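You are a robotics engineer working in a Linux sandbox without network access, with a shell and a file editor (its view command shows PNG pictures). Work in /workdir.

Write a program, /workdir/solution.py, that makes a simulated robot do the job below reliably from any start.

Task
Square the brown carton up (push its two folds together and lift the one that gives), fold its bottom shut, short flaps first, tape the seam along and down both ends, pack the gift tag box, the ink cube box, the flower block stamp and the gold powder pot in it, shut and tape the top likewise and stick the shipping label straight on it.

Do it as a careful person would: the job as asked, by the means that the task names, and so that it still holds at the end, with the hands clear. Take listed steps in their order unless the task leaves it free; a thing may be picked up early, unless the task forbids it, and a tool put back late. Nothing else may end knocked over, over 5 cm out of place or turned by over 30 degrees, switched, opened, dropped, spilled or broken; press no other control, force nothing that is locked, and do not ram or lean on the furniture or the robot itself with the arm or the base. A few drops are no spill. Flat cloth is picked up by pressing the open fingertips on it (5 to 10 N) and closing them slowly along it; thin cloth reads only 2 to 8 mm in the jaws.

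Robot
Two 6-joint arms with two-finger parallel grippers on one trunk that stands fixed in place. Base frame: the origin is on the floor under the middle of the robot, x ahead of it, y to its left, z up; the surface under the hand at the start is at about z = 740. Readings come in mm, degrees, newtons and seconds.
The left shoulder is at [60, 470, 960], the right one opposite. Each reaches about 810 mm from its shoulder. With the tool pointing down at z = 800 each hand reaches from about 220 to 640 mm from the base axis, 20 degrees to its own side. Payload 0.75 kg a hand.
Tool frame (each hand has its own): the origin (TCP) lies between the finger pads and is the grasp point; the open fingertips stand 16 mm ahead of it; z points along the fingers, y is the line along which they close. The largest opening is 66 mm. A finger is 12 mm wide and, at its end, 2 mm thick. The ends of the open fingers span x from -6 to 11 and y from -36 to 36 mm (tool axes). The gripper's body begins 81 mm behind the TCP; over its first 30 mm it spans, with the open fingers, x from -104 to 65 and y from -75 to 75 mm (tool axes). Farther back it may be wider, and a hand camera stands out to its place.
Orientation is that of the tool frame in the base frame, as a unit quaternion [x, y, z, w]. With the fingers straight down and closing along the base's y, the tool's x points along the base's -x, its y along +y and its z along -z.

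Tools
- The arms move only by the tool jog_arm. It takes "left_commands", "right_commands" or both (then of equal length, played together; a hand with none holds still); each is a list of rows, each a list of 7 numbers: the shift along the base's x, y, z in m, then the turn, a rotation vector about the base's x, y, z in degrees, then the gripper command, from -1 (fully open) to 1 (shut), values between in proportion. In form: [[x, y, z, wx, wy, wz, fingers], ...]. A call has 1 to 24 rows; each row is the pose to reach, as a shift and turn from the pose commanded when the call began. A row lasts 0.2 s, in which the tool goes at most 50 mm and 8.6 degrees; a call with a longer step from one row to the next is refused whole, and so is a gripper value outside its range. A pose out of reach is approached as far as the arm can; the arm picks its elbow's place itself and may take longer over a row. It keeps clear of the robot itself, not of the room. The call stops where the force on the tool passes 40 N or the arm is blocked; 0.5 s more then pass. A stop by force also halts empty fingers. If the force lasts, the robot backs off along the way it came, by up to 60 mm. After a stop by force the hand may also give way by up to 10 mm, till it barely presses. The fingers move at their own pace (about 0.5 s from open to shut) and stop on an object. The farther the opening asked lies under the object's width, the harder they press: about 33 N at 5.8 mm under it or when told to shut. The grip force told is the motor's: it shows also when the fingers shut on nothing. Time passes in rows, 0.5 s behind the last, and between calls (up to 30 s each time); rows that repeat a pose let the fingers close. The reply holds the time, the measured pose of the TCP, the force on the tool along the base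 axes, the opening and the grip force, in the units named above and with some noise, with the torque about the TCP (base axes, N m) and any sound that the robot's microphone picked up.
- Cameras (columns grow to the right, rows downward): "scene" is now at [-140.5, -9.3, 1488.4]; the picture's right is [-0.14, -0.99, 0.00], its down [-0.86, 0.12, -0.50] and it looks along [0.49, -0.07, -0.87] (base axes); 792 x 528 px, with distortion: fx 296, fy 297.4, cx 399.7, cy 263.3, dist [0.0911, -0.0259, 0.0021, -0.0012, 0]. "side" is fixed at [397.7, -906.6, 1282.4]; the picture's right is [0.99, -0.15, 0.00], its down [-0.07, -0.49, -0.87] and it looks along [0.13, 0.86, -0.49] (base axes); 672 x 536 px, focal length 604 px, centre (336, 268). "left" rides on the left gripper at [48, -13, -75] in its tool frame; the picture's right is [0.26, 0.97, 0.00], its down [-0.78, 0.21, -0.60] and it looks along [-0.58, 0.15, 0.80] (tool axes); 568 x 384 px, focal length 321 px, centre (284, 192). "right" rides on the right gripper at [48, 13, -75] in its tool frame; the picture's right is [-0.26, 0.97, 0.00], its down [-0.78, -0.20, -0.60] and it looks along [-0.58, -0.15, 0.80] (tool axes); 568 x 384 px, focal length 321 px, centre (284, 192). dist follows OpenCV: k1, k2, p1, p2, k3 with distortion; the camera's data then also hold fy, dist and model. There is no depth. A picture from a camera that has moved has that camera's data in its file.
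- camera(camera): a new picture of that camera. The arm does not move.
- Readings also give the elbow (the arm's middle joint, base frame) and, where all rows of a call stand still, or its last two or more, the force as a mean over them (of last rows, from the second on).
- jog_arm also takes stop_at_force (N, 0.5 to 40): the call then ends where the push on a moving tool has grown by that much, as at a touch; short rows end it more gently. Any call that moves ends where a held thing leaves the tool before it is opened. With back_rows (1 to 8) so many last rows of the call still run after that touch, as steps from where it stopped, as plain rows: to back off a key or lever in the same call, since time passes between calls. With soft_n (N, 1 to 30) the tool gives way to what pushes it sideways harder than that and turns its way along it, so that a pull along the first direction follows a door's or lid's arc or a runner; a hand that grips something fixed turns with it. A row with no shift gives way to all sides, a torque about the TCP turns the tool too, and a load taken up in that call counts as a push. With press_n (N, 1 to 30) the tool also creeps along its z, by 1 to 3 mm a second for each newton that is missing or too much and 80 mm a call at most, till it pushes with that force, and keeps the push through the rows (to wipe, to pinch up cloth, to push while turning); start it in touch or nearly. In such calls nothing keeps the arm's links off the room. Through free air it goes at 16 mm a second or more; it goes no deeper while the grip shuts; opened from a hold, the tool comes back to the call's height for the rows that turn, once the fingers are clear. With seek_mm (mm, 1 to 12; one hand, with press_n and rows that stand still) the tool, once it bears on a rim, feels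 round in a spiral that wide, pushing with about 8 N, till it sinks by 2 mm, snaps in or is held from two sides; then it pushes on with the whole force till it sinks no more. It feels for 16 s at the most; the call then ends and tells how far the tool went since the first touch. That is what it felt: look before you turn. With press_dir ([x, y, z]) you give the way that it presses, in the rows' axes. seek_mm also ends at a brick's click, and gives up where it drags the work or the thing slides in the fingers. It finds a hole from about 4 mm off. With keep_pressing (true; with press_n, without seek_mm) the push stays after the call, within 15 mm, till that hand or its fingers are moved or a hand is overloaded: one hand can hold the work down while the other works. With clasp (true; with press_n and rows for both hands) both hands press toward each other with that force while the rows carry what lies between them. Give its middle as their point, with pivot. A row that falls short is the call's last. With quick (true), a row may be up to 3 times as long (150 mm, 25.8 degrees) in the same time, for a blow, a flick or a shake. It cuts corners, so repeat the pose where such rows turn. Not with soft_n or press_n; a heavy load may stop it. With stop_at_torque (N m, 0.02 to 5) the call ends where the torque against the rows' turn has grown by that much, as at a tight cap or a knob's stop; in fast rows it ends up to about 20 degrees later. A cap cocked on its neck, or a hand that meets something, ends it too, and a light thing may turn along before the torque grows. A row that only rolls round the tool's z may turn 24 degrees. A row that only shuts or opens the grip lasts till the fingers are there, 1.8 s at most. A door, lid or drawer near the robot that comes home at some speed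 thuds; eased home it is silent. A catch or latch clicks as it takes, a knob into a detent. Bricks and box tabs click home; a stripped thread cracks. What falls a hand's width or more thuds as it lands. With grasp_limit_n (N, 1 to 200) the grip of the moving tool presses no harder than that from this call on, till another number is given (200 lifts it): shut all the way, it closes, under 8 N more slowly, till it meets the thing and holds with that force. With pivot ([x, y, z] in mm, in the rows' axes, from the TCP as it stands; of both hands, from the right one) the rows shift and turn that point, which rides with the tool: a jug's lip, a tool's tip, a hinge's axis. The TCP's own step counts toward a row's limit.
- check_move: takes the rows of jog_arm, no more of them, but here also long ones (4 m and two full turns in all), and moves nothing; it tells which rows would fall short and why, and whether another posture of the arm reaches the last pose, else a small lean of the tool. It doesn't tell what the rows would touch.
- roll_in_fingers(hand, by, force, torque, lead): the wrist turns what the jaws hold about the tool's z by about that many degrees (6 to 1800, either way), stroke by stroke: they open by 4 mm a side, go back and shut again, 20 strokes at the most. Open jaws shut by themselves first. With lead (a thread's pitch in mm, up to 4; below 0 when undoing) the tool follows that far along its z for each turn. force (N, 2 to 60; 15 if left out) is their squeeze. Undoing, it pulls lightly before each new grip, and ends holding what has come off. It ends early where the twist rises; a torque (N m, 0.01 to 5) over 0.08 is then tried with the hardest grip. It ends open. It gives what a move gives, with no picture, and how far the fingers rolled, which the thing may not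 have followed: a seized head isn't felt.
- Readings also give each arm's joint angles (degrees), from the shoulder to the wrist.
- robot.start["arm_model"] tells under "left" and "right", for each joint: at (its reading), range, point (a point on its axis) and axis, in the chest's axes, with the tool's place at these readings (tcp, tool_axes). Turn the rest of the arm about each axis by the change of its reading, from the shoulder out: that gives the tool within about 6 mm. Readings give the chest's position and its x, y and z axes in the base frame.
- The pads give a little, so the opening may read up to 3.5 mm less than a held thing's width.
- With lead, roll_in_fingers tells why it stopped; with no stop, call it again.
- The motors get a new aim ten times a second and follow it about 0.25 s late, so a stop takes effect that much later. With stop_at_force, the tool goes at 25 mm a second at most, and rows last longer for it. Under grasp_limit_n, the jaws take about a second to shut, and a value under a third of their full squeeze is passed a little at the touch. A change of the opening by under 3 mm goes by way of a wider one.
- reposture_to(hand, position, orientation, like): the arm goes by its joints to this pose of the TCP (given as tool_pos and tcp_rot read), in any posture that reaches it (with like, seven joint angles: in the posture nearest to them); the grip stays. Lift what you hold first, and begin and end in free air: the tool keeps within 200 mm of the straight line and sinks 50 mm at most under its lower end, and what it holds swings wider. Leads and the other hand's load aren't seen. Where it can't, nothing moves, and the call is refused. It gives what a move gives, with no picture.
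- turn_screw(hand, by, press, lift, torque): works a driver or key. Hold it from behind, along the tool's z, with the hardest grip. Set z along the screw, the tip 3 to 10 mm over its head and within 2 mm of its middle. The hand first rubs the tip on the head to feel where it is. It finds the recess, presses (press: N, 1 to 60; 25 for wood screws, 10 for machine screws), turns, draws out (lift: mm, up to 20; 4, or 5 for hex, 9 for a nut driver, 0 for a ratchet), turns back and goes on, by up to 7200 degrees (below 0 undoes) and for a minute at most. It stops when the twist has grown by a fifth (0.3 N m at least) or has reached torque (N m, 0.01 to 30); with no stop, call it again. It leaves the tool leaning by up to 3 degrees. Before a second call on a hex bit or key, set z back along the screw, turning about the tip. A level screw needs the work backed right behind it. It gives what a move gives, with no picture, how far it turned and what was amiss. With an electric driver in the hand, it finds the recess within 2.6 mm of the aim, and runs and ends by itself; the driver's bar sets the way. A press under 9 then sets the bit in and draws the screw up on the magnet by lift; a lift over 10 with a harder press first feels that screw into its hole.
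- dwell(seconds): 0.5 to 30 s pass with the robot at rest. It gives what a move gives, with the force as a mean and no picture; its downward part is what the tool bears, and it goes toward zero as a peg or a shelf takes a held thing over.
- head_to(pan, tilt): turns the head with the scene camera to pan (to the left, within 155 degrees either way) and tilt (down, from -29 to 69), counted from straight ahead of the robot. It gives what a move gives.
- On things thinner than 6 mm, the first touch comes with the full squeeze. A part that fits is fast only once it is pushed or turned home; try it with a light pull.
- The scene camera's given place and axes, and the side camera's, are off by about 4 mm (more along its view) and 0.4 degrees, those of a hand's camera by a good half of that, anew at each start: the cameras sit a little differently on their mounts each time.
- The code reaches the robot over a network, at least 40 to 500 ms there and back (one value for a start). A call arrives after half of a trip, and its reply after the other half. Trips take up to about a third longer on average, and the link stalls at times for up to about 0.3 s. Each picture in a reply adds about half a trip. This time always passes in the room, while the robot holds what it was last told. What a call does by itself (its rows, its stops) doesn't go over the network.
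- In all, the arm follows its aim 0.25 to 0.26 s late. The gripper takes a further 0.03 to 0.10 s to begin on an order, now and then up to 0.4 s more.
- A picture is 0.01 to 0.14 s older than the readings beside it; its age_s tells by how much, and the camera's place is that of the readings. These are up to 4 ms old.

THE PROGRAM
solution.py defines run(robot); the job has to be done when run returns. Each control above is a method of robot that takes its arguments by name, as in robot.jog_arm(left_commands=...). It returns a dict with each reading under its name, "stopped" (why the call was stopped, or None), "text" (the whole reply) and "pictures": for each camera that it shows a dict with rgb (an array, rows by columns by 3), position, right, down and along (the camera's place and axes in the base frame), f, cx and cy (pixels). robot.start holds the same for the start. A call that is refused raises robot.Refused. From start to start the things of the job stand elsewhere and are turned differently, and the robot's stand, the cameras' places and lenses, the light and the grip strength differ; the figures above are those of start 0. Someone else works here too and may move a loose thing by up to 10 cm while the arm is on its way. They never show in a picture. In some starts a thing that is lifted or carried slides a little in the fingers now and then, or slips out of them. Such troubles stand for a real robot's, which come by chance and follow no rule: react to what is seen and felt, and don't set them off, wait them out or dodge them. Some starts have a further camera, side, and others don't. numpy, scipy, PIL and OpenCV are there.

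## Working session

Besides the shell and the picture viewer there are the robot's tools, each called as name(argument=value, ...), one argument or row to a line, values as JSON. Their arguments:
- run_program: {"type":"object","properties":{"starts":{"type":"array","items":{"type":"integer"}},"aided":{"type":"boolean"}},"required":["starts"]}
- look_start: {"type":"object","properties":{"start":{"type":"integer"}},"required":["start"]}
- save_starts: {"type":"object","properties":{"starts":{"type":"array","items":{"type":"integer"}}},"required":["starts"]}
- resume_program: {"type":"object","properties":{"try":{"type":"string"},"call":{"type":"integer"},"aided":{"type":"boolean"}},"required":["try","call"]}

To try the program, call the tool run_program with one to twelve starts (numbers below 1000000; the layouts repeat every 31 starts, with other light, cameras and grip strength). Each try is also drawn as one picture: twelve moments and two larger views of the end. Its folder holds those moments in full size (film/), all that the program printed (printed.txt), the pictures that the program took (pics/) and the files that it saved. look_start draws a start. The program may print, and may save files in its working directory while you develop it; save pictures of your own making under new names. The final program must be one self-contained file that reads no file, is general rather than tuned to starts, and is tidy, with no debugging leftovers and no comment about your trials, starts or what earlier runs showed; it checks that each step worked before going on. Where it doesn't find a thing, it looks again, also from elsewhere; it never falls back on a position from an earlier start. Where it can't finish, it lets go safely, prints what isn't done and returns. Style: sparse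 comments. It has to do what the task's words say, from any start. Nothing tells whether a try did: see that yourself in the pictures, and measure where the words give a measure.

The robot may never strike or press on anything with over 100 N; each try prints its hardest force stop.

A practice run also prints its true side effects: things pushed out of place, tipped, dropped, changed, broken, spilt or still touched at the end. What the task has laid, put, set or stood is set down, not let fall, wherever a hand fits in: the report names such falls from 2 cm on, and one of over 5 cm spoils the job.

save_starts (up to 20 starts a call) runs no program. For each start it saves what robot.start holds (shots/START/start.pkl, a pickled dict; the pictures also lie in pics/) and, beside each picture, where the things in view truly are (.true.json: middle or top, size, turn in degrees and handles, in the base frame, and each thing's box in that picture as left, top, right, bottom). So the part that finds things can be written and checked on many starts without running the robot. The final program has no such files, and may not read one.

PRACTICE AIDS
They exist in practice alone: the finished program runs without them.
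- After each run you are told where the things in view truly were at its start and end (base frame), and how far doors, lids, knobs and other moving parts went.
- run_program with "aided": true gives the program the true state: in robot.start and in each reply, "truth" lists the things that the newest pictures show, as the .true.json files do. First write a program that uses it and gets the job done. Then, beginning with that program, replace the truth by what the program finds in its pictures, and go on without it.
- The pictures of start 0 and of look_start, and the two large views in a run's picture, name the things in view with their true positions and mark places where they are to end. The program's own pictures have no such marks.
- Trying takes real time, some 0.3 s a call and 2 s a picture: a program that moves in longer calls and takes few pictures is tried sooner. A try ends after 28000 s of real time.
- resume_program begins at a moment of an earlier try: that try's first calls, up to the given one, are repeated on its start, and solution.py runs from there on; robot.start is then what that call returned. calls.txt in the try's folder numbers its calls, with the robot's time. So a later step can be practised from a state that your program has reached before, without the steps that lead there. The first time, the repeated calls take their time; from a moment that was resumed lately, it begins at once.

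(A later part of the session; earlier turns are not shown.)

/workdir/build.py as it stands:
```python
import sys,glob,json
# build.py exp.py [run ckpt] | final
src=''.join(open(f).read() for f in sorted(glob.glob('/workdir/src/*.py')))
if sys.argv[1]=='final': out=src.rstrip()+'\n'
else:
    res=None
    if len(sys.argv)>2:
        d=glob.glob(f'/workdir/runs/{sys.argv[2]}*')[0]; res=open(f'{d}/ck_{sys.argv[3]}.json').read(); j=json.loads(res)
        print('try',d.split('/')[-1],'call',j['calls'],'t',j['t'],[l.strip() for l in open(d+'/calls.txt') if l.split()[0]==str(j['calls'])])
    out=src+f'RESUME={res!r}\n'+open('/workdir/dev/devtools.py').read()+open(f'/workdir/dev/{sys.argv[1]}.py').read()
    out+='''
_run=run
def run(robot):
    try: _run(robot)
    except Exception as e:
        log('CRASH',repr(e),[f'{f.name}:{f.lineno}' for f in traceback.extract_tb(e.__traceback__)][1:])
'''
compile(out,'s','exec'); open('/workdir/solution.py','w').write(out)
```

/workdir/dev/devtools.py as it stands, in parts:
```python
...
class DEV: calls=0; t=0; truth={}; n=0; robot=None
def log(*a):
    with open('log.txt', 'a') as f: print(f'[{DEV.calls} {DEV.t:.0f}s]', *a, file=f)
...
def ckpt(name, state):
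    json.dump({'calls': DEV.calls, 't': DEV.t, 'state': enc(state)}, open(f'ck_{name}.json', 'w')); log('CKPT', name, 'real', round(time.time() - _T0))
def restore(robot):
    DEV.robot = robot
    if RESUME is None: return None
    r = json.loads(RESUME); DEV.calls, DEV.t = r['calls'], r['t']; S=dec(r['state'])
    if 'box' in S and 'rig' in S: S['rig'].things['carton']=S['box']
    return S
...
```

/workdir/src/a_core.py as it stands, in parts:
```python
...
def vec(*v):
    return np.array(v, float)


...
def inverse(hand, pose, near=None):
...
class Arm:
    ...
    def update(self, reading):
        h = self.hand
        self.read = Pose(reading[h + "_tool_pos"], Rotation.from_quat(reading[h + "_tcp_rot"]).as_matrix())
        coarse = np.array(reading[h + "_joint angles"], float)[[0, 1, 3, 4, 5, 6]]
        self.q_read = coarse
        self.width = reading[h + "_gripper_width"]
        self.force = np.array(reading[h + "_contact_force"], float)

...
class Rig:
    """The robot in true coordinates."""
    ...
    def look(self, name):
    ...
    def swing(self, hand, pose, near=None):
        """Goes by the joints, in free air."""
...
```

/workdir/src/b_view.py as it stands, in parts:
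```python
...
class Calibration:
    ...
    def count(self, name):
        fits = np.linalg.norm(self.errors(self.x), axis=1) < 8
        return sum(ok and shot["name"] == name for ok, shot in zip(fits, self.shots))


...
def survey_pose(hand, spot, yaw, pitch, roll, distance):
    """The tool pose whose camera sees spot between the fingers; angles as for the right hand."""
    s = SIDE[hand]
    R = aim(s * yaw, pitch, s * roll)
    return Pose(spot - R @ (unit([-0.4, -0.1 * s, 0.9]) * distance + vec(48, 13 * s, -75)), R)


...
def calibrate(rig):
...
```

View /workdir/v/a.png

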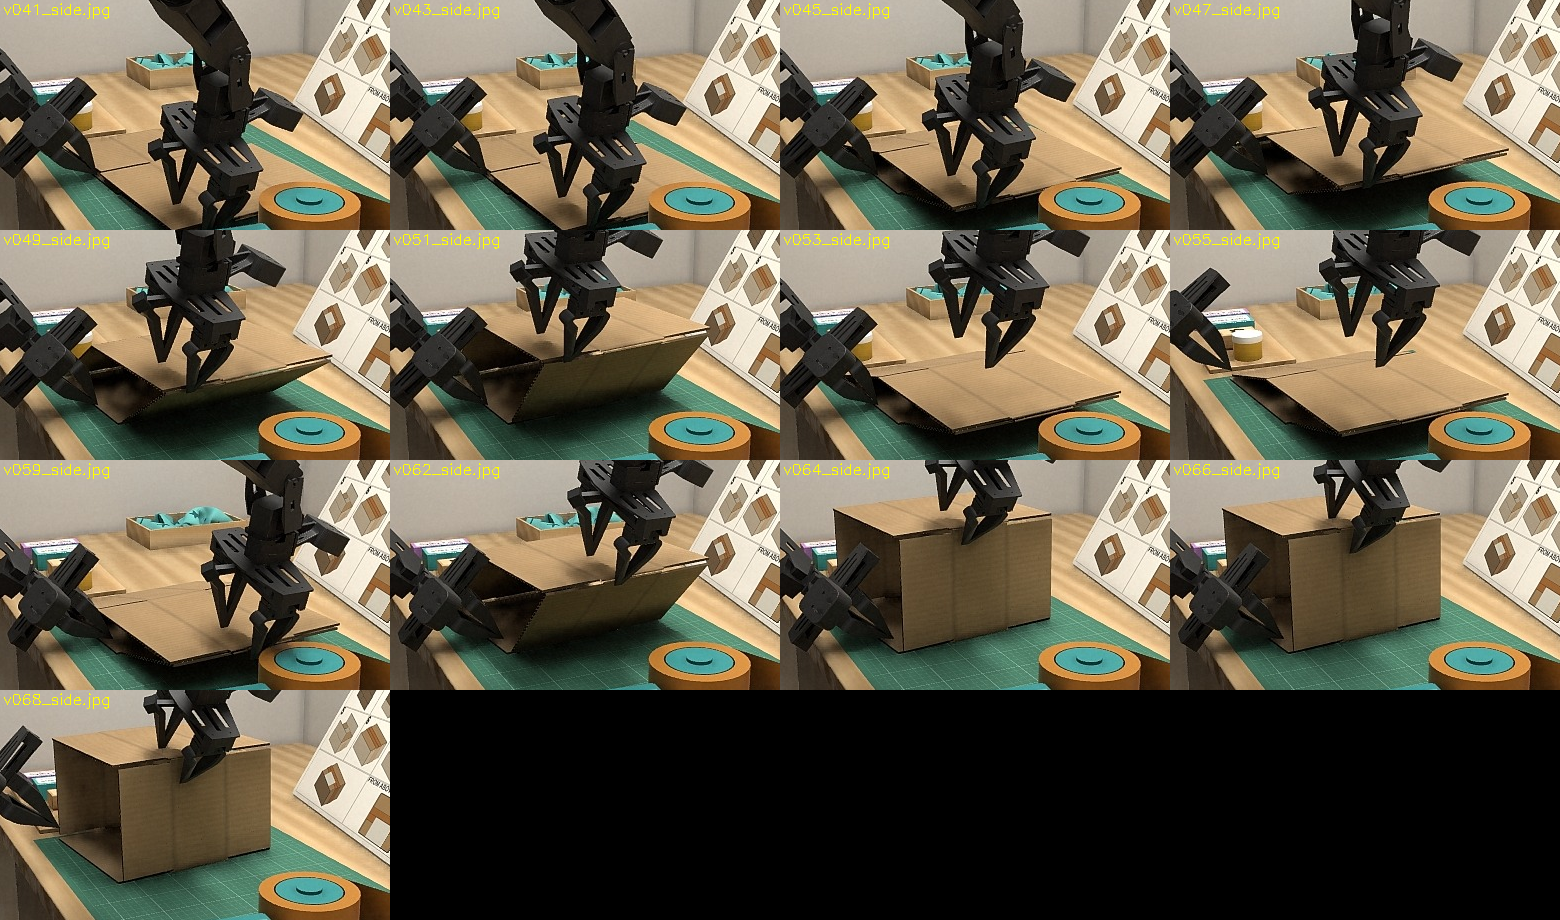

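```bash
cd /workdir && cat > dev/g1.py <<'EOF'
def run(robot):
    restore(robot); rig=Rig(robot); T={t['name']:t for t in robot.start['truth']}
    fit=calibrate(rig); log('cal',fit.count('left'),fit.count('right'),rig['left'].offset,rig['right'].offset,rig.mat.p,rig.mat.yaw)
    ckpt('cal',{'rig':rig}); rig.look('scene'); T.update(DEV.truth)
    for h,spot,yaw in (('right',vec(*T['teal tape gun']['centre']),20),('right',vec(*T['shipping label']['centre']),10),('left',vec(*T['order board']['centre']),0)):
        for p in (90,75):
            P=survey_pose(h,spot,yaw,p,0,300)
            if inverse(h,P) is not None: rig.swing(h,P); rig.look(h); break
    rig.look('scene')
EOF
python3 build.py g1
```

```text
(no output)
```

run_program(
  starts=[0,2,3,5,8,11,14,17,20,25,26,30],
  aided=true,
)

```text
start 0: the program ran to its end; ended at 48 s after 37 calls; force stops 0; side effects: none; picture: runs/058_start0/film.png
truly, at the start (base frame, mm): brown carton middle [510.0, 61.0, 742.0], turned -95.0 degrees; gift tag box middle [416.0, 313.0, 763.0], turned -30.0 degrees; brown carton inside top [470.0, 65.0, 818.0], turned -95.0 degrees; ink cube box middle [381.0, 253.0, 761.0], turned -30.0 degrees; flower block stamp middle [453.0, 377.0, 761.0], turned -30.0 degrees; gold powder pot middle [489.0, 439.0, 768.0], turned -30.0 degrees; shipping label middle [464.0, -466.0, 815.0], turned -106.0 degrees; order board middle [435.0, 346.0, 744.0], turned -30.0 degrees; brown carton back bottom flap middle [414.0, -81.0, 751.0], turned to 0.0 degrees (shut 90.0, open 0.0); brown carton right bottom flap middle [415.0, -111.0, 744.0], turned to -0.0 degrees (shut 90.0, open 0.0); brown carton front bottom flap middle [426.0, 68.0, 742.0], turned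 to 0.0 degrees (shut 90.0, open 0.0); brown carton left bottom flap middle [433.0, 98.0, 748.0], turned to 0.0 degrees (shut 90.0, open 0.0); brown carton back wall middle [497.0, -88.0, 751.0], turned to 178.0 degrees (shut 90.0, open 0.0); brown carton right wall middle [495.0, -118.0, 744.0], turned to 2.0 degrees (shut 90.0, open 0.0); brown carton left wall middle [512.0, 91.0, 748.0], turned to 2.0 degrees (shut 90.0, open 0.0); brown carton back top flap middle [581.0, -95.0, 751.0], turned to 0.0 degrees (shut 90.0, open 0.0)
truly, at the end (base frame, mm): gift tag box middle [416.0, 313.0, 763.0], turned -30.0 degrees; brown carton inside top [470.0, 65.0, 818.0], turned -95.0 degrees; ink cube box middle [381.0, 253.0, 761.0], turned -30.0 degrees; flower block stamp middle [453.0, 377.0, 761.0], turned -30.0 degrees; gold powder pot middle [489.0, 439.0, 768.0], turned -30.0 degrees; shipping label middle [464.0, -466.0, 815.0], turned -106.0 degrees; order board middle [435.0, 346.0, 744.0], turned -30.0 degrees; label feeder middle [489.0, -473.0, 777.0], turned -106.0 degrees; brown carton left bottom flap middle [433.0, 98.0, 748.0], turned to 0.0 degrees (shut 90.0, open 0.0); teal tape gun middle [485.0, -309.0, 769.0], turned 0.0 degrees; brown carton front bottom flap middle [426.0, 68.0, 742.0], turned to 0.0 degrees (shut 90.0, open 0.0); brown carton left wall middle [512.0, 91.0, 748.0], turned to 2.0 degrees (shut 90.0, open 0.0); brown carton left top flap middle [592.0, 85.0, 748.0], turned to 0.0 degrees (shut 90.0, open 0.0); brown carton front top flap middle [593.0, 54.0, 742.0], turned to 0.0 degrees (shut 90.0, open 0.0); purple napkin middle [720.0, -585.0, 766.0], its own corners [[622.0, -517.0, 747.0], [678.0, -604.0, 793.0], [792.0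, -642.0, 769.0], [775.0, -517.0, 754.0]], 29% lying open; teal napkin middle [722.0, 504.0, 764.0], its own corners [[645.0, 573.0, 744.0], [637.0, 450.0, 769.0], [799.0, 447.0, 753.0], [810.0, 573.0, 773.0]], 31% lying open
truly, parts that move: brown carton back bottom flap turns from 90 (shut) to 0 (open) degrees: 0 at the start, 0 to 0 on the way, 0 at the end; brown carton right bottom flap turns from 90 (shut) to 0 (open) degrees: -0 at the start, -0 to -0 on the way, -0 at the end; brown carton front bottom flap turns from 90 (shut) to 0 (open) degrees: 0 at the start, 0 to 0 on the way, 0 at the end; brown carton left bottom flap turns from 90 (shut) to 0 (open) degrees: 0 at the start, 0 to 0 on the way, 0 at the end; brown carton back wall turns from 90 (shut) to 0 (open) degrees: 178 at the start, 178 to 178 on the way, 178 at the end; brown carton right wall turns from 90 (shut) to 0 (open) degrees: 2 at the start, 2 to 2 on the way, 2 at the end; brown carton left wall turns from 90 (shut) to 0 (open) degrees: 2 at the start, 2 to 2 on the way, 2 at the end; brown carton back top flap turns from 90 (shut) to 0 (open) degrees: 0 at the start, 0 to 0 on the way, 0 at the end

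start 2: the program ran to its end; ended at 35 s after 22 calls; force stops 0; side effects: none; picture: runs/058_start2/film.png
truly, at the start (base frame, mm): brown carton middle [491.0, 62.0, 742.0], turned -102.0 degrees; gift tag box middle [548.0, 412.0, 763.0], turned -167.0 degrees; brown carton inside top [452.0, 70.0, 818.0], turned -102.0 degrees; ink cube box middle [531.0, 480.0, 761.0], turned -167.0 degrees; flower block stamp middle [565.0, 340.0, 761.0], turned -167.0 degrees; gold powder pot middle [582.0, 270.0, 768.0], turned -167.0 degrees; shipping label middle [565.0, -439.0, 815.0], turned -99.0 degrees; brown carton back bottom flap middle [379.0, -68.0, 751.0], turned to 0.0 degrees (shut 90.0, open 0.0); brown carton right bottom flap middle [377.0, -99.0, 744.0], turned to -0.0 degrees (shut 90.0, open 0.0); brown carton back wall middle [461.0, -85.0, 751.0], turned to 178.0 degrees (shut 90.0, open 0.0); brown carton right wall middle [455.0, -115.0, 744.0], turned to 2.0 degrees (shut 90.0, open 0.0); brown carton front bottom flap middle [409.0, 79.0, 742.0], turned to 0.0 degrees (shut 90.0, open 0.0); brown carton left bottom flap middle [419.0, 107.0, 748.0], turned to 0.0 degrees (shut 90.0, open 0.0); brown carton left wall middle [497.0, 91.0, 748.0], turned to 2.0 degrees (shut 90.0, open 0.0); brown carton back top flap middle [543.0, -102.0, 751.0], turned to 0.0 degrees (shut 90.0, open 0.0); brown carton right top flap middle [533.0, -131.0, 744.0], turned to -0.0 degrees (shut 90.0, open 0.0)
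truly, at the end (base frame, mm): brown carton middle [491.0, 62.0, 742.0], turned -102.0 degrees; gift tag box middle [548.0, 412.0, 763.0], turned -167.0 degrees; brown carton inside top [452.0, 70.0, 818.0], turned -102.0 degrees; ink cube box middle [531.0, 480.0, 761.0], turned -167.0 degrees; flower block stamp middle [565.0, 340.0, 761.0], turned -167.0 degrees; gold powder pot middle [582.0, 270.0, 768.0], turned -167.0 degrees; shipping label middle [565.0, -439.0, 815.0], turned -99.0 degrees; label feeder middle [591.0, -443.0, 777.0], turned -99.0 degrees; order board middle [557.0, 375.0, 744.0], turned -167.0 degrees
truly, parts that move: brown carton back bottom flap turns from 90 (shut) to 0 (open) degrees: 0 at the start, 0 to 0 on the way, 0 at the end; brown carton right bottom flap turns from 90 (shut) to 0 (open) degrees: -0 at the start, -0 to -0 on the way, -0 at the end; brown carton back wall turns from 90 (shut) to 0 (open) degrees: 178 at the start, 178 to 178 on the way, 178 at the end; brown carton right wall turns from 90 (shut) to 0 (open) degrees: 2 at the start, 2 to 2 on the way, 2 at the end; brown carton front bottom flap turns from 90 (shut) to 0 (open) degrees: 0 at the start, 0 to 0 on the way, 0 at the end; brown carton left bottom flap turns from 90 (shut) to 0 (open) degrees: 0 at the start, 0 to 0 on the way, 0 at the end; brown carton left wall turns from 90 (shut) to 0 (open) degrees: 2 at the start, 2 to 2 on the way, 2 at the end; brown carton back top flap turns from 90 (shut) to 0 (open) degrees: 0 at the start, 0 to 0 on the way, 0 at the end

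start 3: the program ran to its end; ended at 54 s after 39 calls; force stops 0; side effects: none; picture: runs/058_start3/film.png
truly, at the start (base frame, mm): gift tag box middle [372.0, 370.0, 763.0], turned -16.0 degrees; brown carton inside top [452.0, 124.0, 818.0], turned -179.0 degrees; ink cube box middle [353.0, 303.0, 761.0], turned -16.0 degrees; flower block stamp middle [391.0, 442.0, 761.0], turned -16.0 degrees; gold powder pot middle [411.0, 511.0, 768.0], turned -16.0 degrees; shipping label middle [362.0, -410.0, 815.0], turned -69.0 degrees; brown carton back top flap middle [305.0, -3.0, 751.0], turned to 0.0 degrees (shut 90.0, open 0.0); brown carton right top flap middle [275.0, 0.0, 744.0], turned to -0.0 degrees (shut 90.0, open 0.0); brown carton back wall middle [303.0, 81.0, 751.0], turned to 178.0 degrees (shut 90.0, open 0.0); brown carton back bottom flap middle [301.0, 165.0, 751.0], turned to 0.0 degrees (shut 90.0, open 0.0); brown carton front top flap middle [455.0, 1.0, 742.0], turned to 0.0 degrees (shut 90.0, open 0.0); brown carton left top flap middle [485.0, 5.0, 748.0], turned to 0.0 degrees (shut 90.0, open 0.0); order board middle [382.0, 407.0, 744.0], turned -16.0 degrees; brown carton left wall middle [483.0, 85.0, 748.0], turned to 2.0 degrees (shut 90.0, open 0.0); brown carton front bottom flap middle [451.0, 168.0, 742.0], turned to 0.0 degrees (shut 90.0, open 0.0); teal tape gun middle [419.0, -223.0, 769.0], turned 5.0 degrees
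truly, at the end (base frame, mm): gift tag box middle [372.0, 370.0, 763.0], turned -16.0 degrees; brown carton inside top [452.0, 124.0, 818.0], turned -179.0 degrees; ink cube box middle [353.0, 303.0, 761.0], turned -16.0 degrees; flower block stamp middle [391.0, 442.0, 761.0], turned -16.0 degrees; gold powder pot middle [411.0, 511.0, 768.0], turned -16.0 degrees; shipping label middle [362.0, -410.0, 815.0], turned -69.0 degrees; order board middle [382.0, 407.0, 744.0], turned -16.0 degrees; label feeder middle [387.0, -401.0, 777.0], turned -69.0 degrees; brown carton back bottom flap middle [301.0, 165.0, 751.0], turned to 0.0 degrees (shut 90.0, open 0.0); brown carton right bottom flap middle [271.0, 160.0, 744.0], turned to -0.0 degrees (shut 90.0, open 0.0); brown carton front bottom flap middle [451.0, 168.0, 742.0], turned to 0.0 degrees (shut 90.0, open 0.0); brown carton left bottom flap middle [482.0, 165.0, 748.0], turned to 0.0 degrees (shut 90.0, open 0.0); teal tape gun middle [419.0, -223.0, 769.0], turned 5.0 degrees; brown carton back wall middle [303.0, 81.0, 751.0], turned to 178.0 degrees (shut 90.0, open 0.0); teal napkin middle [622.0, 554.0, 764.0], its own corners [[545.0, 623.0, 744.0], [537.0, 500.0, 769.0], [699.0, 497.0, 753.0], [710.0, 623.0, 773.0]], 31% lying open; brown carton left wall middle [483.0, 85.0, 748.0], turned to 2.0 degrees (shut 90.0, open 0.0)
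truly, parts that move: brown carton back top flap turns from 90 (shut) to 0 (open) degrees: 0 at the start, 0 to 0 on the way, 0 at the end; brown carton right top flap turns from 90 (shut) to 0 (open) degrees: -0 at the start, -0 to -0 on the way, -0 at the end; brown carton back wall turns from 90 (shut) to 0 (open) degrees: 178 at the start, 178 to 178 on the way, 178 at the end; brown carton back bottom flap turns from 90 (shut) to 0 (open) degrees: 0 at the start, 0 to 0 on the way, 0 at the end; brown carton front top flap turns from 90 (shut) to 0 (open) degrees: 0 at the start, 0 to 0 on the way, 0 at the end; brown carton left top flap turns from 90 (shut) to 0 (open) degrees: 0 at the start, 0 to 0 on the way, 0 at the end; brown carton left wall turns from 90 (shut) to 0 (open) degrees: 2 at the start, 2 to 2 on the way, 2 at the end; brown carton front bottom flap turns from 90 (shut) to 0 (open) degrees: 0 at the start, 0 to 0 on the way, 0 at the end

start 5: the program ran to its end; ended at 62 s after 32 calls; force stops 0; side effects: none; picture: runs/058_start5/film.png
truly, at the start (base frame, mm): brown carton middle [414.0, 180.0, 742.0], turned -122.0 degrees; gift tag box middle [367.0, 461.0, 763.0], turned 15.0 degrees; brown carton inside top [381.0, 201.0, 818.0], turned -122.0 degrees; ink cube box middle [385.0, 393.0, 761.0], turned 15.0 degrees; flower block stamp middle [348.0, 532.0, 761.0], turned 15.0 degrees; gold powder pot middle [329.0, 602.0, 768.0], turned 15.0 degrees; shipping label middle [374.0, -347.0, 815.0], turned -95.0 degrees; brown carton back wall middle [334.0, 53.0, 751.0], turned to 178.0 degrees (shut 90.0, open 0.0); brown carton right wall middle [318.0, 28.0, 744.0], turned to 2.0 degrees (shut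 90.0, open 0.0); brown carton back bottom flap middle [263.0, 98.0, 751.0], turned to 0.0 degrees (shut 90.0, open 0.0); brown carton right bottom flap middle [251.0, 71.0, 744.0], turned to -0.0 degrees (shut 90.0, open 0.0); brown carton right top flap middle [386.0, -15.0, 744.0], turned to -0.0 degrees (shut 90.0, open 0.0); brown carton back top flap middle [405.0, 9.0, 751.0], turned to 0.0 degrees (shut 90.0, open 0.0); order board middle [357.0, 498.0, 744.0], turned 15.0 degrees; brown carton front bottom flap middle [344.0, 225.0, 742.0], turned to 0.0 degrees (shut 90.0, open 0.0); brown carton left wall middle [431.0, 206.0, 748.0], turned to 2.0 degrees (shut 90.0, open 0.0)
truly, at the end (base frame, mm): brown carton middle [414.0, 180.0, 742.0], turned -122.0 degrees; gift tag box middle [367.0, 461.0, 763.0], turned 15.0 degrees; brown carton inside top [381.0, 201.0, 818.0], turned -122.0 degrees; ink cube box middle [385.0, 393.0, 761.0], turned 15.0 degrees; flower block stamp middle [348.0, 532.0, 761.0], turned 15.0 degrees; gold powder pot middle [329.0, 602.0, 768.0], turned 15.0 degrees; shipping label middle [374.0, -347.0, 815.0], turned -95.0 degrees; order board middle [357.0, 498.0, 744.0], turned 15.0 degrees; label feeder middle [400.0, -349.0, 777.0], turned -95.0 degrees; purple napkin middle [620.0, -485.0, 766.0], its own corners [[522.0, -417.0, 747.0], [578.0, -504.0, 793.0], [692.0, -542.0, 769.0], [675.0, -417.0, 754.0]], 29% lying open; brown carton left bottom flap middle [363.0, 248.0, 748.0], turned to 0.0 degrees (shut 90.0, open 0.0); teal napkin middle [622.0, 604.0, 764.0], its own corners [[545.0, 673.0, 744.0], [537.0, 550.0, 769.0], [699.0, 547.0, 753.0], [710.0, 673.0, 773.0]], 31% lying open; brown carton front bottom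 flap middle [344.0, 225.0, 742.0], turned to 0.0 degrees (shut 90.0, open 0.0)
truly, parts that move: brown carton back wall turns from 90 (shut) to 0 (open) degrees: 178 at the start, 178 to 178 on the way, 178 at the end; brown carton right wall turns from 90 (shut) to 0 (open) degrees: 2 at the start, 2 to 2 on the way, 2 at the end; brown carton back bottom flap turns from 90 (shut) to 0 (open) degrees: 0 at the start, 0 to 0 on the way, 0 at the end; brown carton right bottom flap turns from 90 (shut) to 0 (open) degrees: -0 at the start, -0 to -0 on the way, -0 at the end; brown carton right top flap turns from 90 (shut) to 0 (open) degrees: -0 at the start, -0 to -0 on the way, -0 at the end; brown carton back top flap turns from 90 (shut) to 0 (open) degrees: 0 at the start, 0 to 0 on the way, 0 at the end; brown carton front bottom flap turns from 90 (shut) to 0 (open) degrees: 0 at the start, 0 to 0 on the way, 0 at the end; brown carton left wall turns from 90 (shut) to 0 (open) degrees: 2 at the start, 2 to 2 on the way, 2 at the end

start 8: the program ran to its end; ended at 47 s after 37 calls; force stops 0; side effects: none; picture: runs/058_start8/film.png
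truly, at the start (base frame, mm): brown carton middle [437.0, 188.0, 742.0], turned -83.0 degrees; gift tag box middle [641.0, 462.0, 763.0], turned 100.0 degrees; brown carton inside top [398.0, 183.0, 818.0], turned -83.0 degrees; ink cube box middle [710.0, 473.0, 761.0], turned 100.0 degrees; flower block stamp middle [568.0, 449.0, 761.0], turned 100.0 degrees; gold powder pot middle [497.0, 437.0, 768.0], turned 100.0 degrees; shipping label middle [420.0, -302.0, 815.0], turned -112.0 degrees; brown carton back bottom flap middle [372.0, 29.0, 751.0], turned to 0.0 degrees (shut 90.0, open 0.0); brown carton right bottom flap middle [379.0, 0.0, 744.0], turned to -0.0 degrees (shut 90.0, open 0.0); brown carton back wall middle [455.0, 39.0, 751.0], turned to 178.0 degrees (shut 90.0, open 0.0); brown carton front bottom flap middle [354.0, 178.0, 742.0], turned to 0.0 degrees (shut 90.0, open 0.0); brown carton left bottom flap middle [354.0, 208.0, 748.0], turned to 0.0 degrees (shut 90.0, open 0.0); teal tape gun middle [433.0, -136.0, 769.0], turned -4.0 degrees; brown carton left wall middle [434.0, 218.0, 748.0], turned to 2.0 degrees (shut 90.0, open 0.0); brown carton back top flap middle [538.0, 49.0, 751.0], turned to 0.0 degrees (shut 90.0, open 0.0); brown carton front top flap middle [521.0, 198.0, 742.0], turned to 0.0 degrees (shut 90.0, open 0.0)
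truly, at the end (base frame, mm): gift tag box middle [641.0, 462.0, 763.0], turned 100.0 degrees; brown carton inside top [398.0, 183.0, 818.0], turned -83.0 degrees; ink cube box middle [710.0, 473.0, 761.0], turned 100.0 degrees; flower block stamp middle [568.0, 449.0, 761.0], turned 100.0 degrees; gold powder pot middle [497.0, 437.0, 768.0], turned 100.0 degrees; shipping label middle [420.0, -302.0, 815.0], turned -112.0 degrees; order board middle [604.0, 455.0, 744.0], turned 100.0 degrees; label feeder middle [444.0, -312.0, 777.0], turned -112.0 degrees; brown carton left top flap middle [513.0, 227.0, 748.0], turned to 0.0 degrees (shut 90.0, open 0.0); brown carton left wall middle [434.0, 218.0, 748.0], turned to 2.0 degrees (shut 90.0, open 0.0); teal napkin middle [672.0, 654.0, 764.0], its own corners [[595.0, 723.0, 744.0], [587.0, 600.0, 769.0], [749.0, 597.0, 753.0], [760.0, 723.0, 773.0]], 31% lying open; brown carton front top flap middle [521.0, 198.0, 742.0], turned to 0.0 degrees (shut 90.0, open 0.0); teal tape gun middle [433.0, -136.0, 769.0], turned -4.0 degrees; brown carton left bottom flap middle [354.0, 208.0, 748.0], turned to 0.0 degrees (shut 90.0, open 0.0); brown carton front bottom flap middle [354.0, 178.0, 742.0], turned to 0.0 degrees (shut 90.0, open 0.0); brown carton right bottom flap middle [379.0, 0.0, 744.0], turned to -0.0 degrees (shut 90.0, open 0.0)
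truly, parts that move: brown carton back bottom flap turns from 90 (shut) to 0 (open) degrees: 0 at the start, 0 to 0 on the way, 0 at the end; brown carton right bottom flap turns from 90 (shut) to 0 (open) degrees: -0 at the start, -0 to -0 on the way, -0 at the end; brown carton back wall turns from 90 (shut) to 0 (open) degrees: 178 at the start, 178 to 178 on the way, 178 at the end; brown carton front bottom flap turns from 90 (shut) to 0 (open) degrees: 0 at the start, 0 to 0 on the way, 0 at the end; brown carton left bottom flap turns from 90 (shut) to 0 (open) degrees: 0 at the start, 0 to 0 on the way, 0 at the end; brown carton left wall turns from 90 (shut) to 0 (open) degrees: 2 at the start, 2 to 2 on the way, 2 at the end; brown carton back top flap turns from 90 (shut) to 0 (open) degrees: 0 at the start, 0 to 0 on the way, 0 at the end; brown carton front top flap turns from 90 (shut) to 0 (open) degrees: 0 at the start, 0 to 0 on the way, 0 at the end

start 11: the program ran to its end; ended at 53 s after 39 calls; force stops 0; side effects: none; picture: runs/058_start11/film.png
truly, at the start (base frame, mm): brown carton middle [452.0, 138.0, 742.0], turned -91.0 degrees; gift tag box middle [537.0, 376.0, 763.0], turned -96.0 degrees; brown carton inside top [413.0, 139.0, 818.0], turned -91.0 degrees; ink cube box middle [467.0, 384.0, 761.0], turned -96.0 degrees; flower block stamp middle [610.0, 368.0, 761.0], turned -96.0 degrees; gold powder pot middle [682.0, 361.0, 768.0], turned -96.0 degrees; shipping label middle [455.0, -386.0, 815.0], turned -98.0 degrees; brown carton back bottom flap middle [365.0, -10.0, 751.0], turned to 0.0 degrees (shut 90.0, open 0.0); brown carton right bottom flap middle [369.0, -40.0, 744.0], turned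 to -0.0 degrees (shut 90.0, open 0.0); brown carton back wall middle [449.0, -12.0, 751.0], turned to 178.0 degrees (shut 90.0, open 0.0); brown carton front bottom flap middle [369.0, 140.0, 742.0], turned to 0.0 degrees (shut 90.0, open 0.0); brown carton right wall middle [449.0, -42.0, 744.0], turned to 2.0 degrees (shut 90.0, open 0.0); brown carton left bottom flap middle [373.0, 170.0, 748.0], turned to 0.0 degrees (shut 90.0, open 0.0); brown carton left wall middle [453.0, 168.0, 748.0], turned to 2.0 degrees (shut 90.0, open 0.0); brown carton back top flap middle [533.0, -14.0, 751.0], turned to 0.0 degrees (shut 90.0, open 0.0); order board middle [574.0, 372.0, 744.0], turned -96.0 degrees
truly, at the end (base frame, mm): gift tag box middle [537.0, 376.0, 763.0], turned -96.0 degrees; brown carton inside top [413.0, 139.0, 818.0], turned -91.0 degrees; ink cube box middle [467.0, 384.0, 761.0], turned -96.0 degrees; flower block stamp middle [610.0, 368.0, 761.0], turned -96.0 degrees; gold powder pot middle [682.0, 361.0, 768.0], turned -96.0 degrees; shipping label middle [455.0, -386.0, 815.0], turned -98.0 degrees; order board middle [574.0, 372.0, 744.0], turned -96.0 degrees; label feeder middle [480.0, -389.0, 777.0], turned -98.0 degrees; brown carton left wall middle [453.0, 168.0, 748.0], turned to 2.0 degrees (shut 90.0, open 0.0); brown carton left top flap middle [533.0, 166.0, 748.0], turned to 0.0 degrees (shut 90.0, open 0.0); brown carton left bottom flap middle [373.0, 170.0, 748.0], turned to 0.0 degrees (shut 90.0, open 0.0); brown carton front top flap middle [536.0, 136.0, 742.0], turned to 0.0 degrees (shut 90.0, open 0.0); teal tape gun middle [446.0, -226.0, 769.0], turned -5.0 degrees; teal napkin middle [672.0, 554.0, 764.0],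 its own corners [[595.0, 623.0, 744.0], [587.0, 500.0, 769.0], [749.0, 497.0, 753.0], [760.0, 623.0, 773.0]], 31% lying open; brown carton front bottom flap middle [369.0, 140.0, 742.0], turned to 0.0 degrees (shut 90.0, open 0.0); purple napkin middle [670.0, -535.0, 766.0], its own corners [[572.0, -467.0, 747.0], [628.0, -554.0, 793.0], [742.0, -592.0, 769.0], [725.0, -467.0, 754.0]], 29% lying open
truly, parts that move: brown carton back bottom flap turns from 90 (shut) to 0 (open) degrees: 0 at the start, 0 to 0 on the way, 0 at the end; brown carton right bottom flap turns from 90 (shut) to 0 (open) degrees: -0 at the start, -0 to -0 on the way, -0 at the end; brown carton back wall turns from 90 (shut) to 0 (open) degrees: 178 at the start, 178 to 178 on the way, 178 at the end; brown carton front bottom flap turns from 90 (shut) to 0 (open) degrees: 0 at the start, 0 to 0 on the way, 0 at the end; brown carton right wall turns from 90 (shut) to 0 (open) degrees: 2 at the start, 2 to 2 on the way, 2 at the end; brown carton left bottom flap turns from 90 (shut) to 0 (open) degrees: 0 at the start, 0 to 0 on the way, 0 at the end; brown carton left wall turns from 90 (shut) to 0 (open) degrees: 2 at the start, 2 to 2 on the way, 2 at the end; brown carton back top flap turns from 90 (shut) to 0 (open) degrees: 0 at the start, 0 to 0 on the way, 0 at the end

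start 14: the program ran to its end; ended at 8 s after 7 calls; force stops 0; side effects: none; picture: runs/058_start14/film.png
truly, at the start (base frame, mm): brown carton middle [461.0, 254.0, 742.0], turned -74.0 degrees; gift tag box middle [546.0, 481.0, 763.0], turned 90.0 degrees; brown carton inside top [423.0, 243.0, 818.0], turned -74.0 degrees; ink cube box middle [616.0, 481.0, 761.0], turned 90.0 degrees; flower block stamp middle [472.0, 482.0, 761.0], turned 90.0 degrees; gold powder pot middle [400.0, 482.0, 768.0], turned 90.0 degrees; shipping label middle [463.0, -317.0, 815.0], turned -73.0 degrees; brown carton back bottom flap middle [423.0, 87.0, 751.0], turned to 0.0 degrees (shut 90.0, open 0.0); brown carton right bottom flap middle [435.0, 59.0, 744.0], turned to -0.0 degrees (shut 90.0, open 0.0); order board middle [508.0, 481.0, 744.0], turned 90.0 degrees; brown carton left wall middle [453.0, 283.0, 748.0], turned to 2.0 degrees (shut 90.0, open 0.0); brown carton front bottom flap middle [381.0, 230.0, 742.0], turned to 0.0 degrees (shut 90.0, open 0.0); brown carton left bottom flap middle [376.0, 260.0, 748.0], turned to 0.0 degrees (shut 90.0, open 0.0); brown carton left top flap middle [529.0, 305.0, 748.0], turned to 0.0 degrees (shut 90.0, open 0.0); brown carton back wall middle [503.0, 110.0, 751.0], turned to 178.0 degrees (shut 90.0, open 0.0); brown carton right wall middle [512.0, 81.0, 744.0], turned to 2.0 degrees (shut 90.0, open 0.0)
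truly, at the end (base frame, mm): brown carton middle [461.0, 254.0, 742.0], turned -74.0 degrees; gift tag box middle [546.0, 481.0, 763.0], turned 90.0 degrees; brown carton inside top [423.0, 243.0, 818.0], turned -74.0 degrees; ink cube box middle [616.0, 481.0, 761.0], turned 90.0 degrees; flower block stamp middle [472.0, 482.0, 761.0], turned 90.0 degrees; gold powder pot middle [400.0, 482.0, 768.0], turned 90.0 degrees; shipping label middle [463.0, -317.0, 815.0], turned -73.0 degrees; order board middle [508.0, 481.0, 744.0], turned 90.0 degrees; label feeder middle [487.0, -309.0, 777.0], turned -73.0 degrees; brown carton left bottom flap middle [376.0, 260.0, 748.0], turned to 0.0 degrees (shut 90.0, open 0.0); brown carton left wall middle [453.0, 283.0, 748.0], turned to 2.0 degrees (shut 90.0, open 0.0); brown carton left top flap middle [529.0, 305.0, 748.0], turned to 0.0 degrees (shut 90.0, open 0.0); brown carton front bottom flap middle [381.0, 230.0, 742.0], turned to 0.0 degrees (shut 90.0, open 0.0)
truly, parts that move: brown carton back bottom flap turns from 90 (shut) to 0 (open) degrees: 0 at the start, 0 to 0 on the way, 0 at the end; brown carton right bottom flap turns from 90 (shut) to 0 (open) degrees: -0 at the start, -0 to -0 on the way, -0 at the end; brown carton left wall turns from 90 (shut) to 0 (open) degrees: 2 at the start, 2 to 2 on the way, 2 at the end; brown carton front bottom flap turns from 90 (shut) to 0 (open) degrees: 0 at the start, 0 to 0 on the way, 0 at the end; brown carton left bottom flap turns from 90 (shut) to 0 (open) degrees: 0 at the start, 0 to 0 on the way, 0 at the end; brown carton left top flap turns from 90 (shut) to 0 (open) degrees: 0 at the start, 0 to 0 on the way, 0 at the end; brown carton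 back wall turns from 90 (shut) to 0 (open) degrees: 178 at the start, 178 to 178 on the way, 178 at the end; brown carton right wall turns from 90 (shut) to 0 (open) degrees: 2 at the start, 2 to 2 on the way, 2 at the end

start 17: the program ran to its end; ended at 49 s after 30 calls; force stops 0; side effects: none; picture: runs/058_start17/film.png
truly, at the start (base frame, mm): brown carton middle [351.0, 160.0, 742.0], turned -79.0 degrees; gift tag box middle [563.0, 390.0, 763.0], turned 88.0 degrees; brown carton inside top [313.0, 153.0, 818.0], turned -79.0 degrees; ink cube box middle [633.0, 387.0, 761.0], turned 88.0 degrees; flower block stamp middle [489.0, 392.0, 761.0], turned 88.0 degrees; gold powder pot middle [417.0, 395.0, 768.0], turned 88.0 degrees; shipping label middle [395.0, -353.0, 815.0], turned -112.0 degrees; brown carton back bottom flap middle [298.0, -3.0, 751.0], turned to 0.0 degrees (shut 90.0, open 0.0); brown carton right bottom flap middle [307.0, -32.0, 744.0], turned to -0.0 degrees (shut 90.0, open 0.0); brown carton back wall middle [380.0, 13.0, 751.0], turned to 178.0 degrees (shut 90.0, open 0.0); brown carton front bottom flap middle [269.0, 144.0, 742.0], turned to 0.0 degrees (shut 90.0, open 0.0); brown carton left bottom flap middle [267.0, 174.0, 748.0], turned to 0.0 degrees (shut 90.0, open 0.0); brown carton left wall middle [346.0, 190.0, 748.0], turned to 2.0 degrees (shut 90.0, open 0.0); brown carton back top flap middle [462.0, 29.0, 751.0], turned to 0.0 degrees (shut 90.0, open 0.0); brown carton front top flap middle [434.0, 176.0, 742.0], turned to 0.0 degrees (shut 90.0, open 0.0); brown carton left top flap middle [424.0, 205.0, 748.0], turned to 0.0 degrees (shut 90.0, open 0.0)
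truly, at the end (base frame, mm): brown carton middle [351.0, 160.0, 742.0], turned -79.0 degrees; gift tag box middle [563.0, 390.0, 763.0], turned 88.0 degrees; brown carton inside top [313.0, 153.0, 818.0], turned -79.0 degrees; ink cube box middle [633.0, 387.0, 761.0], turned 88.0 degrees; flower block stamp middle [489.0, 392.0, 761.0], turned 88.0 degrees; gold powder pot middle [417.0, 395.0, 768.0], turned 88.0 degrees; shipping label middle [395.0, -353.0, 815.0], turned -112.0 degrees; label feeder middle [419.0, -363.0, 777.0], turned -112.0 degrees; order board middle [525.0, 391.0, 744.0], turned 88.0 degrees; purple napkin middle [620.0, -485.0, 766.0], its own corners [[522.0, -417.0, 747.0], [578.0, -504.0, 793.0], [692.0, -542.0, 769.0], [675.0, -417.0, 754.0]], 29% lying open; teal napkin middle [622.0, 604.0, 764.0], its own corners [[545.0, 673.0, 744.0], [537.0, 550.0, 769.0], [699.0, 547.0, 753.0], [710.0, 673.0, 773.0]], 31% lying open
truly, parts that move: brown carton back bottom flap turns from 90 (shut) to 0 (open) degrees: 0 at the start, 0 to 0 on the way, 0 at the end; brown carton right bottom flap turns from 90 (shut) to 0 (open) degrees: -0 at the start, -0 to -0 on the way, -0 at the end; brown carton back wall turns from 90 (shut) to 0 (open) degrees: 178 at the start, 178 to 178 on the way, 178 at the end; brown carton front bottom flap turns from 90 (shut) to 0 (open) degrees: 0 at the start, 0 to 0 on the way, 0 at the end; brown carton left bottom flap turns from 90 (shut) to 0 (open) degrees: 0 at the start, 0 to 0 on the way, 0 at the end; brown carton left wall turns from 90 (shut) to 0 (open) degrees: 2 at the start, 2 to 2 on the way, 2 at the end; brown carton back top flap turns from 90 (shut) to 0 (open) degrees: 0 at the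 start, 0 to 0 on the way, 0 at the end; brown carton front top flap turns from 90 (shut) to 0 (open) degrees: 0 at the start, 0 to 0 on the way, 0 at the end

start 20: the program ran to its end; ended at 47 s after 34 calls; force stops 0; side effects: none; picture: runs/058_start20/film.png
truly, at the start (base frame, mm): gift tag box middle [422.0, 415.0, 763.0], turned -87.0 degrees; brown carton inside top [460.0, 203.0, 818.0], turned -115.0 degrees; ink cube box middle [352.0, 412.0, 761.0], turned -87.0 degrees; flower block stamp middle [496.0, 419.0, 761.0], turned -87.0 degrees; gold powder pot middle [568.0, 423.0, 768.0], turned -87.0 degrees; shipping label middle [460.0, -382.0, 815.0], turned -66.0 degrees; brown carton right bottom flap middle [348.0, 56.0, 744.0], turned to -0.0 degrees (shut 90.0, open 0.0); brown carton back bottom flap middle [357.0, 85.0, 751.0], turned to 0.0 degrees (shut 90.0, open 0.0); brown carton right wall middle [421.0, 22.0, 744.0], turned to 2.0 degrees (shut 90.0, open 0.0); brown carton back wall middle [433.0, 50.0, 751.0], turned to 178.0 degrees (shut 90.0, open 0.0); brown carton right top flap middle [494.0, -11.0, 744.0], turned to -0.0 degrees (shut 90.0, open 0.0); brown carton back top flap middle [510.0, 15.0, 751.0], turned to 0.0 degrees (shut 90.0, open 0.0); brown carton front bottom flap middle [419.0, 221.0, 742.0], turned to 0.0 degrees (shut 90.0, open 0.0); brown carton left bottom flap middle [435.0, 247.0, 748.0], turned to 0.0 degrees (shut 90.0, open 0.0); order board middle [460.0, 418.0, 744.0], turned -87.0 degrees; brown carton left wall middle [508.0, 214.0, 748.0], turned to 2.0 degrees (shut 90.0, open 0.0)
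truly, at the end (base frame, mm): brown carton middle [496.0, 186.0, 742.0], turned -115.0 degrees; gift tag box middle [422.0, 415.0, 763.0], turned -87.0 degrees; brown carton inside top [460.0, 203.0, 818.0], turned -115.0 degrees; ink cube box middle [352.0, 412.0, 761.0], turned -87.0 degrees; flower block stamp middle [496.0, 419.0, 761.0], turned -87.0 degrees; gold powder pot middle [568.0, 423.0, 768.0], turned -87.0 degrees; shipping label middle [460.0, -382.0, 815.0], turned -66.0 degrees; label feeder middle [484.0, -372.0, 777.0], turned -66.0 degrees; order board middle [460.0, 418.0, 744.0], turned -87.0 degrees; brown carton left bottom flap middle [435.0, 247.0, 748.0], turned to 0.0 degrees (shut 90.0, open 0.0)
truly, parts that move: brown carton right bottom flap turns from 90 (shut) to 0 (open) degrees: -0 at the start, -0 to -0 on the way, -0 at the end; brown carton back bottom flap turns from 90 (shut) to 0 (open) degrees: 0 at the start, 0 to 0 on the way, 0 at the end; brown carton right wall turns from 90 (shut) to 0 (open) degrees: 2 at the start, 2 to 2 on the way, 2 at the end; brown carton back wall turns from 90 (shut) to 0 (open) degrees: 178 at the start, 178 to 178 on the way, 178 at the end; brown carton right top flap turns from 90 (shut) to 0 (open) degrees: -0 at the start, -0 to -0 on the way, -0 at the end; brown carton back top flap turns from 90 (shut) to 0 (open) degrees: 0 at the start, 0 to 0 on the way, 0 at the end; brown carton front bottom flap turns from 90 (shut) to 0 (open) degrees: 0 at the start, 0 to 0 on the way, 0 at the end; brown carton left bottom flap turns from 90 (shut) to 0 (open) degrees: 0 at the start, 0 to 0 on the way, 0 at the end

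start 25: the program ran to its end; ended at 71 s after 43 calls; force stops 0; side effects: none; picture: runs/058_start25/film.png
truly, at the start (base frame, mm): brown carton middle [386.0, 119.0, 742.0], turned -25.0 degrees; gift tag box middle [545.0, 420.0, 763.0], turned -82.0 degrees; brown carton inside top [369.0, 83.0, 818.0], turned -25.0 degrees; ink cube box middle [475.0, 410.0, 761.0], turned -82.0 degrees; flower block stamp middle [618.0, 431.0, 761.0], turned -82.0 degrees; gold powder pot middle [689.0, 441.0, 768.0], turned -82.0 degrees; shipping label middle [421.0, -349.0, 815.0], turned -80.0 degrees; brown carton left bottom flap middle [324.0, 60.0, 748.0], turned to 0.0 degrees (shut 90.0, open 0.0); brown carton front bottom flap middle [350.0, 43.0, 742.0], turned to 0.0 degrees (shut 90.0, open 0.0); brown carton left wall middle [359.0, 132.0, 748.0], turned to 2.0 degrees (shut 90.0, open 0.0); brown carton back bottom flap middle [485.0, -21.0, 751.0], turned to 0.0 degrees (shut 90.0, open 0.0); teal tape gun middle [432.0, -177.0, 769.0], turned -7.0 degrees; brown carton right bottom flap middle [514.0, -30.0, 744.0], turned to -0.0 degrees (shut 90.0, open 0.0); brown carton back wall middle [521.0, 55.0, 751.0], turned to 178.0 degrees (shut 90.0, open 0.0); brown carton left top flap middle [393.0, 204.0, 748.0], turned to 0.0 degrees (shut 90.0, open 0.0); brown carton front top flap middle [422.0, 195.0, 742.0], turned to 0.0 degrees (shut 90.0, open 0.0)
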